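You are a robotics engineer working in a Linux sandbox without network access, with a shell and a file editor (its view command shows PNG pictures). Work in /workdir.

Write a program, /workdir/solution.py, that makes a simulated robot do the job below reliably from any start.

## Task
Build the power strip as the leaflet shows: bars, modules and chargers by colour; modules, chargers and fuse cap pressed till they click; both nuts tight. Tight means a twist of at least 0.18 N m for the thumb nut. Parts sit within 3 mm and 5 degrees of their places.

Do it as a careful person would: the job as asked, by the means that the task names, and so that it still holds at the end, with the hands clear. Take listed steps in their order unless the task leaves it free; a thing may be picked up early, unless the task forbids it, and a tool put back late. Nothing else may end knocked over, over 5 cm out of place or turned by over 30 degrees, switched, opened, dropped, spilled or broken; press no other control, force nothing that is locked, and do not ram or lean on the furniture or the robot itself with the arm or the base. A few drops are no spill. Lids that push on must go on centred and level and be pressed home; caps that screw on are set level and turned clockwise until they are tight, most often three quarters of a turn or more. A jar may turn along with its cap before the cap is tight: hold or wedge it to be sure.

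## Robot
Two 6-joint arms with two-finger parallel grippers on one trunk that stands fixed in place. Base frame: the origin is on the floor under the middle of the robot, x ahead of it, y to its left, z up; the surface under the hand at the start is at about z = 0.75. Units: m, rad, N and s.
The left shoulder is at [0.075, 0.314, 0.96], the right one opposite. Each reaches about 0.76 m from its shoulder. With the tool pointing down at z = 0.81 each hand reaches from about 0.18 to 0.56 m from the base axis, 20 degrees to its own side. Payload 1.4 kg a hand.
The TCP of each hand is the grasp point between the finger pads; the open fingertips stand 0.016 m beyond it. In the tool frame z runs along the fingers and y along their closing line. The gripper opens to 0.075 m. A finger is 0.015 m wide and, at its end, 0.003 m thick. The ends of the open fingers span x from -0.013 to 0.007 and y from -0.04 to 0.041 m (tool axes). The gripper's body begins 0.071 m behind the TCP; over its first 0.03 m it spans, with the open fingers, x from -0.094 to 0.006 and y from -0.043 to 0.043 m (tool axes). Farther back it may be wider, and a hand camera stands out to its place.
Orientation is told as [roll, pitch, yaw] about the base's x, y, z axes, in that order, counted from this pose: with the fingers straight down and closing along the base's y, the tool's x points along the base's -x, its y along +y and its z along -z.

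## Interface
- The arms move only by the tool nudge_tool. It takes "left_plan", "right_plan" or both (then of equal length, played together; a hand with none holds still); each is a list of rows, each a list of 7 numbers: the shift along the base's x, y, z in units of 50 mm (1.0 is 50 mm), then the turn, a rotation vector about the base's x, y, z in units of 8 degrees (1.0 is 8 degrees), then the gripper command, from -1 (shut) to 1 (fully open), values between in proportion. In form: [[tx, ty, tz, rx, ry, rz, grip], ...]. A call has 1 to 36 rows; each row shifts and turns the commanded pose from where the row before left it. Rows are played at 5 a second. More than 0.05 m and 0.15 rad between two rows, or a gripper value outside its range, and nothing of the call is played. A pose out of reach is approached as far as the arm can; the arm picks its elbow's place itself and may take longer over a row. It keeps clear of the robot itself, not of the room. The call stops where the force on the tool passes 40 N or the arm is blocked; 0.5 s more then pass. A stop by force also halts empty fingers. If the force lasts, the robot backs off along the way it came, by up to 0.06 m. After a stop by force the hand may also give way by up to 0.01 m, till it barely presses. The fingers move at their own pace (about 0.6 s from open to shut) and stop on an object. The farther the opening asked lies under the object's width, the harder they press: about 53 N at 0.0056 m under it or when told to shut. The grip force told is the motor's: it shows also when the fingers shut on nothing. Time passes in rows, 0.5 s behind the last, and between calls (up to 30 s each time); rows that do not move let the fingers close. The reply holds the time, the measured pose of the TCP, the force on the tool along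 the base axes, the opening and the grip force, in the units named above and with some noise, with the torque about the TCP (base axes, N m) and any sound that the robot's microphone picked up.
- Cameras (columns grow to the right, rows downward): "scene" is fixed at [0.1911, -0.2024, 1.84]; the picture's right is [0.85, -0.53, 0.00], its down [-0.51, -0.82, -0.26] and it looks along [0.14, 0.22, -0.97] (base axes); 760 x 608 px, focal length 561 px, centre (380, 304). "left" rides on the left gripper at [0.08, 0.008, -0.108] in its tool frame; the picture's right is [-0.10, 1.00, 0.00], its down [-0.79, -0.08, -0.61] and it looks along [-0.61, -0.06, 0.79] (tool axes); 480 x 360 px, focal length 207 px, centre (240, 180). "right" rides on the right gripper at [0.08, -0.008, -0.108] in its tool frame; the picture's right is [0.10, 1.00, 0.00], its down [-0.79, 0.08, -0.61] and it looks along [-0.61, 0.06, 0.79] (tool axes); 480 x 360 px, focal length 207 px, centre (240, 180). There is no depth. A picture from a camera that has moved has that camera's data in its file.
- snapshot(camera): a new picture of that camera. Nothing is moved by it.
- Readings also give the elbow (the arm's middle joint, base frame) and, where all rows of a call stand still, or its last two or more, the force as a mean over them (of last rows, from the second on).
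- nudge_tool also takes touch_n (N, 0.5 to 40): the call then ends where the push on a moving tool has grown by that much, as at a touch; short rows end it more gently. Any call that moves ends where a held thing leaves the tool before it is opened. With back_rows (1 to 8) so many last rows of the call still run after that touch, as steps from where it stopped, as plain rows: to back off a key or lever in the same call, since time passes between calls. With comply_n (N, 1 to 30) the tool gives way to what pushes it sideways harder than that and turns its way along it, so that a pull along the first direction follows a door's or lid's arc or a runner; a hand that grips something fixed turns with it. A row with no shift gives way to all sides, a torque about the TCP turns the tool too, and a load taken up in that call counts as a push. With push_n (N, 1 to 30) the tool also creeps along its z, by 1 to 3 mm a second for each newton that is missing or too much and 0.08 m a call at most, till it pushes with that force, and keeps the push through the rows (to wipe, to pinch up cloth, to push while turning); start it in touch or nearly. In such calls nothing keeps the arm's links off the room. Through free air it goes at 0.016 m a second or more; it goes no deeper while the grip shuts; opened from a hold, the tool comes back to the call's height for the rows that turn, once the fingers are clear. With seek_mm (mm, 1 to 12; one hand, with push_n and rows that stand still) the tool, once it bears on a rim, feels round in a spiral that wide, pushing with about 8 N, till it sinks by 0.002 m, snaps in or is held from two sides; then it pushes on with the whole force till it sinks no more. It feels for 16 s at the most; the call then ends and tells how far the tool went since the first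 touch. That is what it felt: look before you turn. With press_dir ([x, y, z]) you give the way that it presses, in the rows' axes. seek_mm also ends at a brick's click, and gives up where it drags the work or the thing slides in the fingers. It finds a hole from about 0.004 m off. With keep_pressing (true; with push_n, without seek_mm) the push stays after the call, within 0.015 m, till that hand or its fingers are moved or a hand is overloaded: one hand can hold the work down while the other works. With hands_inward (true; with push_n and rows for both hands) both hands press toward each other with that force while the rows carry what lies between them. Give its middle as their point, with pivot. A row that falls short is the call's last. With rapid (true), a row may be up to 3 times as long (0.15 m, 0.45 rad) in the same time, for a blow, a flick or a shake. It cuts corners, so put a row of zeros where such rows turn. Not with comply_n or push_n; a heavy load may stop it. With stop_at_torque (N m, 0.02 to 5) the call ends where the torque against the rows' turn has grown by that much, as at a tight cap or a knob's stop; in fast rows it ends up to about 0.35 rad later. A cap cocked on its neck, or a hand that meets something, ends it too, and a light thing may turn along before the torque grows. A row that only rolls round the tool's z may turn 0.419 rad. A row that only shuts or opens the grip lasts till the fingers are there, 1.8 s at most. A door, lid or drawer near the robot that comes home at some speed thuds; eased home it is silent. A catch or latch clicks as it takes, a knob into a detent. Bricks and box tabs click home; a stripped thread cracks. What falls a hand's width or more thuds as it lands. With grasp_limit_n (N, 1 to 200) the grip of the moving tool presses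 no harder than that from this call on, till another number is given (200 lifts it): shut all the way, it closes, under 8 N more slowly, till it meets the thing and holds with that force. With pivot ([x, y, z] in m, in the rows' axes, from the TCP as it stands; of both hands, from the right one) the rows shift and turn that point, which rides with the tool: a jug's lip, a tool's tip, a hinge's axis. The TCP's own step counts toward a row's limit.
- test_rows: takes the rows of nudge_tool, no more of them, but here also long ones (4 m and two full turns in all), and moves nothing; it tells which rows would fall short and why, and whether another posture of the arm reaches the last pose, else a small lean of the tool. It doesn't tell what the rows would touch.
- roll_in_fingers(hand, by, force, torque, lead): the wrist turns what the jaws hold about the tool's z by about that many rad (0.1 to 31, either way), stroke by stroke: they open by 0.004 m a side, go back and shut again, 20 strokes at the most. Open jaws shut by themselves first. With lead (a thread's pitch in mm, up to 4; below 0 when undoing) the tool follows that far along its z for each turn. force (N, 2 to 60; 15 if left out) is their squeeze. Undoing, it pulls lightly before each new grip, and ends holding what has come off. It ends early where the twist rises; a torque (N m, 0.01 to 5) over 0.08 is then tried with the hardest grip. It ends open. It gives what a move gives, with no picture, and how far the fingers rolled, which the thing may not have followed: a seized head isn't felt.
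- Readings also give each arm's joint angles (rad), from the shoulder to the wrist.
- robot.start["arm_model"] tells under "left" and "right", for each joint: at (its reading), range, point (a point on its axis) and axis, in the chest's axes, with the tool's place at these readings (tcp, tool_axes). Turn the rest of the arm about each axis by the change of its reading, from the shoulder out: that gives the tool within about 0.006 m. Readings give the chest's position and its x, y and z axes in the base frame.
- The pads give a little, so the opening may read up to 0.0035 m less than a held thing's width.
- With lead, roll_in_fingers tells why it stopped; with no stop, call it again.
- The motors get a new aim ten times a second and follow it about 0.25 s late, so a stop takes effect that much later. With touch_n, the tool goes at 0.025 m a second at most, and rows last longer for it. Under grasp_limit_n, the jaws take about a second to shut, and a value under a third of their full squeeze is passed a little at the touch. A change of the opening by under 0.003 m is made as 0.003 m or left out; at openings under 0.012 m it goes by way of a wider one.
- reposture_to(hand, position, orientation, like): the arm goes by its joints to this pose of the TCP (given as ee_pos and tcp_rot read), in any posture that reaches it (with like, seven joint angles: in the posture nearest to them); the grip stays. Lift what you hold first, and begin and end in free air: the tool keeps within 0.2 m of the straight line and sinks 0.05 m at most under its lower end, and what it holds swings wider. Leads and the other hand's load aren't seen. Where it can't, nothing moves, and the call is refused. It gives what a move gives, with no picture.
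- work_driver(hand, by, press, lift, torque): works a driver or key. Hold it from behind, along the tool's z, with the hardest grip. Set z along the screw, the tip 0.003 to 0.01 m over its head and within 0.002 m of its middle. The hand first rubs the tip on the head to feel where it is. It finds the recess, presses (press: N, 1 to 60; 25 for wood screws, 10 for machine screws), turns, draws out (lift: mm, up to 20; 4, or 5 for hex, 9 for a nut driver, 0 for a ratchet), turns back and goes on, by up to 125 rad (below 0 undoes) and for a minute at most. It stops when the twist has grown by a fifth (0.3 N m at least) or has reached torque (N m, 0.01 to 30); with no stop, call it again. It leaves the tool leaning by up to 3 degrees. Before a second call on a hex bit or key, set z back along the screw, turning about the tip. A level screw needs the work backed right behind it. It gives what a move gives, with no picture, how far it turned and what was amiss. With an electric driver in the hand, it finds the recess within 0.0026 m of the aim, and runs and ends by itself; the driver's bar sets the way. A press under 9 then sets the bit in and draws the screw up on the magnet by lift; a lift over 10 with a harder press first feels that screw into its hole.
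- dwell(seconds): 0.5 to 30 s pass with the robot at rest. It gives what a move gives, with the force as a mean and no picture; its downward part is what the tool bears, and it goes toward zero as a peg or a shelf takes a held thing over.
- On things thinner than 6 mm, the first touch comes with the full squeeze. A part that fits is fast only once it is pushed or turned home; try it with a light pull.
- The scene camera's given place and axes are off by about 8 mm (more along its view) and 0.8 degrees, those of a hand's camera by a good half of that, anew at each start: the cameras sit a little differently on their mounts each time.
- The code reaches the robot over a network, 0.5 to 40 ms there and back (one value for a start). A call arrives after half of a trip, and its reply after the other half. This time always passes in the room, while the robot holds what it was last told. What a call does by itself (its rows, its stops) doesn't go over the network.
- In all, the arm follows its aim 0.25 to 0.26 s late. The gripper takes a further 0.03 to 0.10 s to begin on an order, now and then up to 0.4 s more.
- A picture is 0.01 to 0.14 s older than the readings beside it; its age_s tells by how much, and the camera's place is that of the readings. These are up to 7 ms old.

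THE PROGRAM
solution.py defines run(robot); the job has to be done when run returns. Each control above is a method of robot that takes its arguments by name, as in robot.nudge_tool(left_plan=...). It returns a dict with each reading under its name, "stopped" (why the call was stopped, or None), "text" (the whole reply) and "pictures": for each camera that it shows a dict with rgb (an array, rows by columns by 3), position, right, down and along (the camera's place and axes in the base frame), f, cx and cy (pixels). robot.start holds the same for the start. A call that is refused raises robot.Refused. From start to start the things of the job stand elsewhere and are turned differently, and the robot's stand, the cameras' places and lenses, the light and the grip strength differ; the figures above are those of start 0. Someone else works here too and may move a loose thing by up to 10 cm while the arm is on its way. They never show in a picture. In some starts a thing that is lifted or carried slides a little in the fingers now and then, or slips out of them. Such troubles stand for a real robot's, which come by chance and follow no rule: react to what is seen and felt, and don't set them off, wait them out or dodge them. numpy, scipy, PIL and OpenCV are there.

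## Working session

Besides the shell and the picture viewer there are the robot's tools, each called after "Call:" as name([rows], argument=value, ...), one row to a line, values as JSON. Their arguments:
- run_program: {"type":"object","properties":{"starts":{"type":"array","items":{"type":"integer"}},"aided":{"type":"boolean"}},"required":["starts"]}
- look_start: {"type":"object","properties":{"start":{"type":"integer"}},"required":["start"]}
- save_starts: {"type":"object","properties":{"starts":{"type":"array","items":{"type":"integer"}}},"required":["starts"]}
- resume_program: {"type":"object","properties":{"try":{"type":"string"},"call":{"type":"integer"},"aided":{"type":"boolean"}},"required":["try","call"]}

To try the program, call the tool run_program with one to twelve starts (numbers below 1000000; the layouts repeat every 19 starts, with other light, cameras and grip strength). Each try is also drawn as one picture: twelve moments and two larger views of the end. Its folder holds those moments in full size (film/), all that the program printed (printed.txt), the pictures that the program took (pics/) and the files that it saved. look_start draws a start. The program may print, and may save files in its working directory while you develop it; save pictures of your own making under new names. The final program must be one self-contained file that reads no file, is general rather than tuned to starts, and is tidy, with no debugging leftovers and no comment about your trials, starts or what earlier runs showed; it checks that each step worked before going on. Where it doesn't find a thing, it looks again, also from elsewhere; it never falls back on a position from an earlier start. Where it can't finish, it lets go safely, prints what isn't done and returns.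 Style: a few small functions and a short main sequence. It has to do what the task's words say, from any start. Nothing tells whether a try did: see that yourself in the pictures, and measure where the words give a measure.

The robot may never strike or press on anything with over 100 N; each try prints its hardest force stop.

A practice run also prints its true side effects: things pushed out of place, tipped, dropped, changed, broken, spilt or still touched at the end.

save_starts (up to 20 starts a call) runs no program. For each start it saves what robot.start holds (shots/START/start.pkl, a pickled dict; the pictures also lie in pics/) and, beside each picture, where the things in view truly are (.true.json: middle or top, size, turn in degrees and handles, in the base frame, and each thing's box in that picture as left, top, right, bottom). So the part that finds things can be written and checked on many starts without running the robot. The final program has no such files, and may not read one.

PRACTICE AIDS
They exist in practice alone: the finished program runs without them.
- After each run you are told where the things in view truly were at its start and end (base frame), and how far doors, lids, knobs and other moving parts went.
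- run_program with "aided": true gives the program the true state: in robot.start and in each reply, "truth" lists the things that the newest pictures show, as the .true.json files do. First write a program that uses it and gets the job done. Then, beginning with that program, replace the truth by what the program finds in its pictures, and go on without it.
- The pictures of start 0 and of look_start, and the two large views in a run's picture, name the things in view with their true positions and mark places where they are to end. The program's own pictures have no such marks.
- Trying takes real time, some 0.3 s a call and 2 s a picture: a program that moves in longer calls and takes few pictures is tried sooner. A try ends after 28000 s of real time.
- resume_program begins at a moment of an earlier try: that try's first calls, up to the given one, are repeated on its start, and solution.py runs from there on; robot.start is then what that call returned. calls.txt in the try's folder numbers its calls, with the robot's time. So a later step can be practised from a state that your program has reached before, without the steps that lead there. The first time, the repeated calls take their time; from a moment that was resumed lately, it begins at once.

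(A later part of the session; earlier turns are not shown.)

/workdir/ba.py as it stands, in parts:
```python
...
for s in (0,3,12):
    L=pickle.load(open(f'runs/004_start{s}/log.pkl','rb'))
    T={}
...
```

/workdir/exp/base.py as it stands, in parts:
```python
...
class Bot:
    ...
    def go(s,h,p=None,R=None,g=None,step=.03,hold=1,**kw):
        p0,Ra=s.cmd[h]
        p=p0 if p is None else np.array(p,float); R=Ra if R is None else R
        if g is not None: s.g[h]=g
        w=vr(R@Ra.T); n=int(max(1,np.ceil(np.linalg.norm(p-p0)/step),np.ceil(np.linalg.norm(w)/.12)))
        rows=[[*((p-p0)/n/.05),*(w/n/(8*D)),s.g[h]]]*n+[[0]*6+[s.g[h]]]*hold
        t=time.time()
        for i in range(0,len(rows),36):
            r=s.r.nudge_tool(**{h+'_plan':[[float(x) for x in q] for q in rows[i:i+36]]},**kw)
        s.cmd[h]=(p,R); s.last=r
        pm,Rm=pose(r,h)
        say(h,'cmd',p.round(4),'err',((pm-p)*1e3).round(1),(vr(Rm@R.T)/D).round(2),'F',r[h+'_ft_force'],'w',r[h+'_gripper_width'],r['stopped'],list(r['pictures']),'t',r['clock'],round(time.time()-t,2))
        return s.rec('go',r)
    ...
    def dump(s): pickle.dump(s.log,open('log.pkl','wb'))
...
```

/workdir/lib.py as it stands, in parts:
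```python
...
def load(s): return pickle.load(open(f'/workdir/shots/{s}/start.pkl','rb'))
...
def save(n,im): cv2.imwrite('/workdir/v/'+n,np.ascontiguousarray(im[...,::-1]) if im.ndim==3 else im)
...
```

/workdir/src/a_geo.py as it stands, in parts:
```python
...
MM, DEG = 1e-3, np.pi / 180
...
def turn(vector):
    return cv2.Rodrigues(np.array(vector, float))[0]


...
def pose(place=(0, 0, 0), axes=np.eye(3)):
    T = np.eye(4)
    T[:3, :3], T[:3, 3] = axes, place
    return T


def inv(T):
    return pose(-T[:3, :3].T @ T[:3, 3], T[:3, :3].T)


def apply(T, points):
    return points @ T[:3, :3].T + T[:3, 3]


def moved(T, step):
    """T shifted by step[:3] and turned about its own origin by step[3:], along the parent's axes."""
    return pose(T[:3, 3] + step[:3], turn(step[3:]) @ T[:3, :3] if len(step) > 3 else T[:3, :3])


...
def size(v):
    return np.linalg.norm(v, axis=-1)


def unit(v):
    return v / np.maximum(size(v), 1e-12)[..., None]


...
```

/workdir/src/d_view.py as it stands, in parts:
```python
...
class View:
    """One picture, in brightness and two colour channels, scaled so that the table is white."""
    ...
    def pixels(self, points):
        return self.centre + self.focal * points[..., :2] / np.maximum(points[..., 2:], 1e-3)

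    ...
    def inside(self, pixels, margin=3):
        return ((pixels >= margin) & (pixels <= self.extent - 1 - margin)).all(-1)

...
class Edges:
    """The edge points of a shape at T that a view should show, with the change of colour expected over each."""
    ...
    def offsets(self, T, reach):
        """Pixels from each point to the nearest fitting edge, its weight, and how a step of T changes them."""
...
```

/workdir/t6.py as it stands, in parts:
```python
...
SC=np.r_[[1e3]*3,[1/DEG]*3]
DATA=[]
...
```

View /workdir/v/a.png

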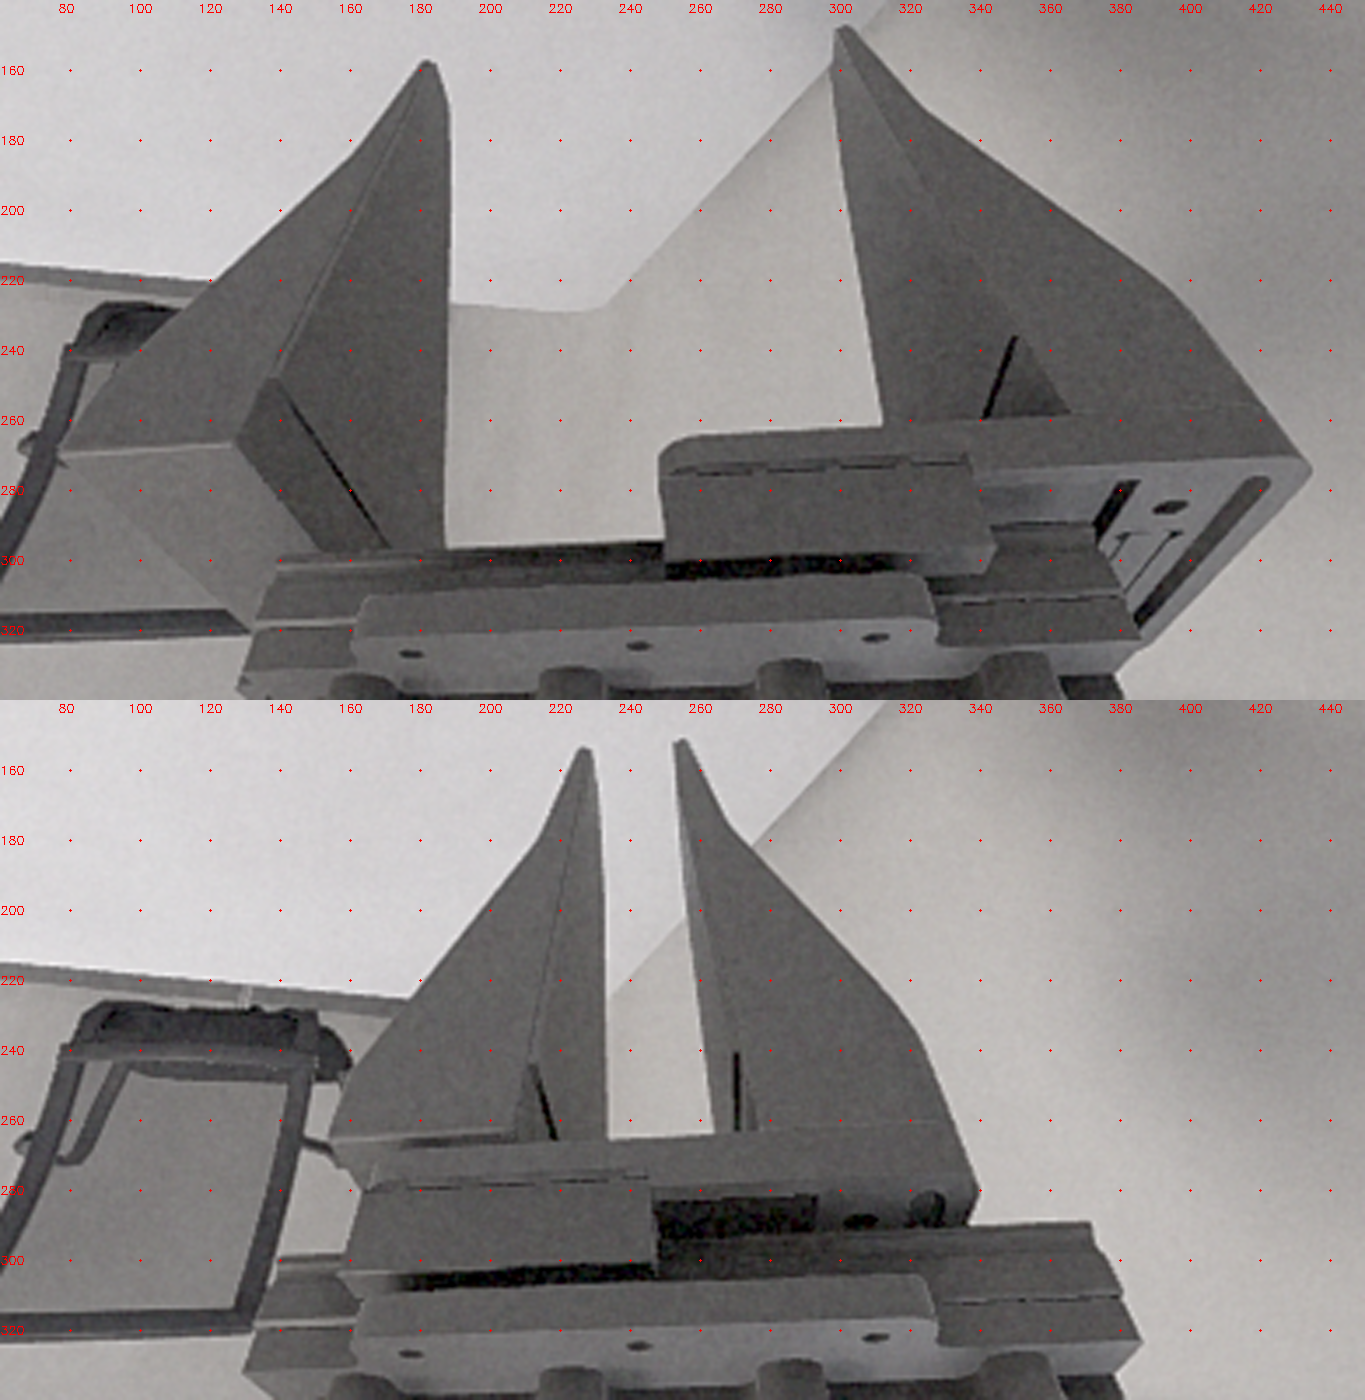

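```bash
cd /workdir; cat > fing.py <<'E'
from t6 import *
# polyline silhouette model of one finger (y>0), from inner base over the tip to the outer base
MNT={}
for s,h,x,r,rows,Q in DATA:
    cs=[c for c in cams if c['s']==s and c['h']==h]
    Ms=[inv(pose(*B.pose(c['r'],h)))@c['C0'] for c in cs]; M=moved(Ms[0],np.mean([gap(m,Ms[0]) for m in Ms],0))
    MNT[s,h]=(M,moved(M,x[:6]))
M=MNT[12,'left'][1]
V=np.array([apply(M,np.array([(u-240)/206.7,(v-180)/206.7,1])*d*MM) for u,v,d in [(311,255,129),(303,205,133),(297.5,160,138),(299.5,148,133),(303,147.5,131),(324,172,110.5),(396,223,82.6),(430,268,67)]])-[0,.0375,0]
print(V*1e3)
obs=[]
for s in (0,3,12):
    L=pickle.load(open(f'runs/004_start{s}/log.pkl','rb'))
    for h in ('left','right'):
        for i,d in enumerate(L):
            if d.get('cam')==h and ('finger' in d and d['finger']>-1): obs.append(((s,h),View(d['pic']),L[i-1][h+'_gripper_width']))
keys=list(MNT); Mc={k:MNT[k][1] for k in keys}; V0=V.copy(); nv=V.size
for reach in (10,8,6,4,3,2,2,1.5,1.5,1.5):
    N=nv+36; H=np.zeros((N,N)); g=np.zeros(N); st=[]
    seg=np.array([(i,(k+.5)/n) for i in range(len(V)-1) for n in [int(size(V[i+1]-V[i])/.001)+2] for k in range(n)]); i=seg[:,0].astype(int); t=seg[:,1:]
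    for k,v,w in obs:
        for sg in (1,-1):
            m=np.array([1,sg,1]); T=inv(Mc[k]); E=Edges.__new__(Edges); E.view=v
            E.points=(V[i]*(1-t)+V[i+1]*t+[0,w/2,0])*m; tan=unit(V[i+1]-V[i])*m@T[:3,:3].T
            E.across=unit(np.cross(apply(T,E.points),tan)[:,:2])*-sg; E.contrast=np.tile(np.float32([.5,0,0]),(len(i),1)); E.plain=np.zeros(len(i),bool); E.weight=np.ones(len(i))
            o,ww,J=E.offsets(T,reach); st.append(o[ww>0]); ww=ww/(1+(o/reach*3)**2)
            A=np.zeros((len(i),N)); pl=J[:,:3]@T[:3,:3]
            for c in range(3):
                A[np.arange(len(i)),3*i+c]=pl[:,c]*m[c]*(1-t[:,0]); A[np.arange(len(i)),3*i+3+c]=pl[:,c]*m[c]*t[:,0]
            j=nv+6*keys.index(k); A[:,j:j+6]=-np.c_[pl,np.cross(E.points-Mc[k][:3,3],pl)]
            H+=A.T@(A*ww[:,None]); g+=A.T@(ww*o)
    d=np.r_[np.full(nv,1/.01**2),np.tile(1/np.array([.002,.003,.002,.005,.005,.03])**2,6)]
    g+=d*np.r_[(V0-V).ravel(),np.concatenate([gap(MNT[k][1],Mc[k]) for k in keys])]
    x=np.linalg.solve(H+np.diag(d*np.r_[np.full(nv,20),np.ones(36)]),g); V=V+x[:nv].reshape(-1,3)
    for n,k in enumerate(keys): Mc[k]=moved(Mc[k],x[nv+6*n:nv+6*n+6])
    st=np.concatenate(st); print(reach,len(st)/len(obs)/2/len(i),np.median(abs(st)))
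print(V*1e3)
for k in keys: print(k,gap(Mc[k],MNT[k][0])*SC,gap(Mc[k],MNT[k][1])*SC)
pickle.dump((V,Mc),open('fing.pkl','wb'))
E
python3 fing.py
```

```text
[[-44.63   1.75 -32.19]
 [-22.62   0.37 -10.09]
 [ -2.42   0.42  12.  ]
 [  6.32   1.29  12.52]
 [  7.37   3.06  10.96]
 [  6.61   8.02 -15.24]
 [  5.    25.43 -50.41]
 [  5.77  24.78 -69.69]]
10 0.9735119047619049 0.8783956977481718
8 0.9706586826347305 0.21674304119621213
6 0.9685515873015873 0.17112497680861322
4 0.9637896825396824 0.15250397977129002
3 0.9594246031746032 0.14342563027954888
2 0.9546626984126984 0.13285976661187607
2 0.9511904761904763 0.11771337413771285
1.5 0.9397435897435897 0.10692031868428337
1.5 0.9375739644970413 0.09595571435726095
1.5 0.9350098619329389 0.09411114980027684
[[-44.77   2.08 -32.01]
 [-16.67   0.2   -1.69]
 [ -4.21   0.21  12.17]
 [  6.05   0.33  12.12]
 [  6.32   2.73  12.07]
 [  6.47   7.63 -15.1 ]
 [  6.91  23.75 -54.3 ]
 [  4.08  25.27 -69.42]]
(0, 'left') [ 2.08  3.22 -9.81  0.35  0.51  0.21] [-0.38  2.5  -0.12 -0.13 -0.07  1.39]
(0, 'right') [  1.93  -5.94 -10.11  -0.28  -0.24   0.48] [0.55 3.69 0.06 0.29 0.1  1.51]
(3, 'left') [-0.06  2.92 -7.24 -0.05  0.08 -0.08] [ 0.35  0.16  0.88 -0.15 -0.08  0.04]
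(3, 'right') [-0.38 -0.71 -0.15  0.08 -0.28  0.38] [-0.1  -0.96  0.21  0.17  0.02 -0.46]
(12, 'left') [-4.98 -0.06  1.33 -0.02 -0.2  -0.17] [-0.5  -2.19 -1.26 -0.15  0.07 -0.94]
(12, 'right') [-2.95 -6.58 -2.69 -0.02  0.04  0.44] [ 0.18 -3.81 -0.25  0.04 -0.04 -1.74]
```

```bash
cd /workdir
cat > t8.py <<'E'
from lib import *
from models import *
import sys
cams,objs,P=pickle.load(open('ba.pkl','rb'))
pics=[d['pic'] for s in (0,3,12) for L in [pickle.load(open(f'runs/004_start{s}/log.pkl','rb'))] for h in ('left','right') for d in L if d.get('cam')==h and 'finger' not in d]
def mosaic(s,T,xr,yr,z,res,n=3):
    xs=np.arange(*xr,res); ys=np.arange(yr[1],yr[0],-res); Xg,Yg=np.meshgrid(xs,ys); Pw=apply(T,np.stack([Xg,Yg,Xg*0+z],-1)*MM)
    best=np.zeros(Xg.shape); out=np.zeros((*Xg.shape,3))
    for c,p in zip(cams,pics):
        if c['s']!=s: continue
        v=View(p); pc=apply(inv(c['C']),Pw); u=v.pixels(pc).astype(np.float32)
        d=Pw-c['C'][:3,3]; w=(-d[...,2]/size(d)**2*.2)**8*(v.inside(u)&((u[...,1]<145)|((u[...,1]<200)&(abs(u[...,0]-240)>130)))&(pc[...,2]>0))
        out+=cv2.remap(v.rgb,u,None,cv2.INTER_CUBIC)*w[...,None]; best+=w
    im=(np.clip(out/(best[...,None]+1e-30)*.85,0,1)**.8*255).astype(np.uint8)
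    for x in range(int(np.ceil(xr[0]/20))*20,xr[1],20):
        cv2.putText(im,str(x),(int((x-xr[0])/res)-10,10),0,.33,(255,0,0))
        for y in range(int(np.ceil(yr[0]/20))*20,yr[1],20):
            cv2.circle(im,(int((x-xr[0])/res),int((yr[1]-y)/res)),1,(255,0,0),-1); cv2.putText(im,str(y),(0,int((yr[1]-y)/res)+3),0,.33,(255,0,0))
    return im
T=pose([.388,.122,.75],turn(Z*-87*DEG)); T12=pose([.388,-.028,.75],turn(Z*-87*DEG))
save('a.png',np.vstack([mosaic(0,T,(-380,320),(-20,180),2,.5),mosaic(12,T12,(-200,500),(-170,190),2,.5)]))
E
python3 t8.py
```

```text
(no output)
```

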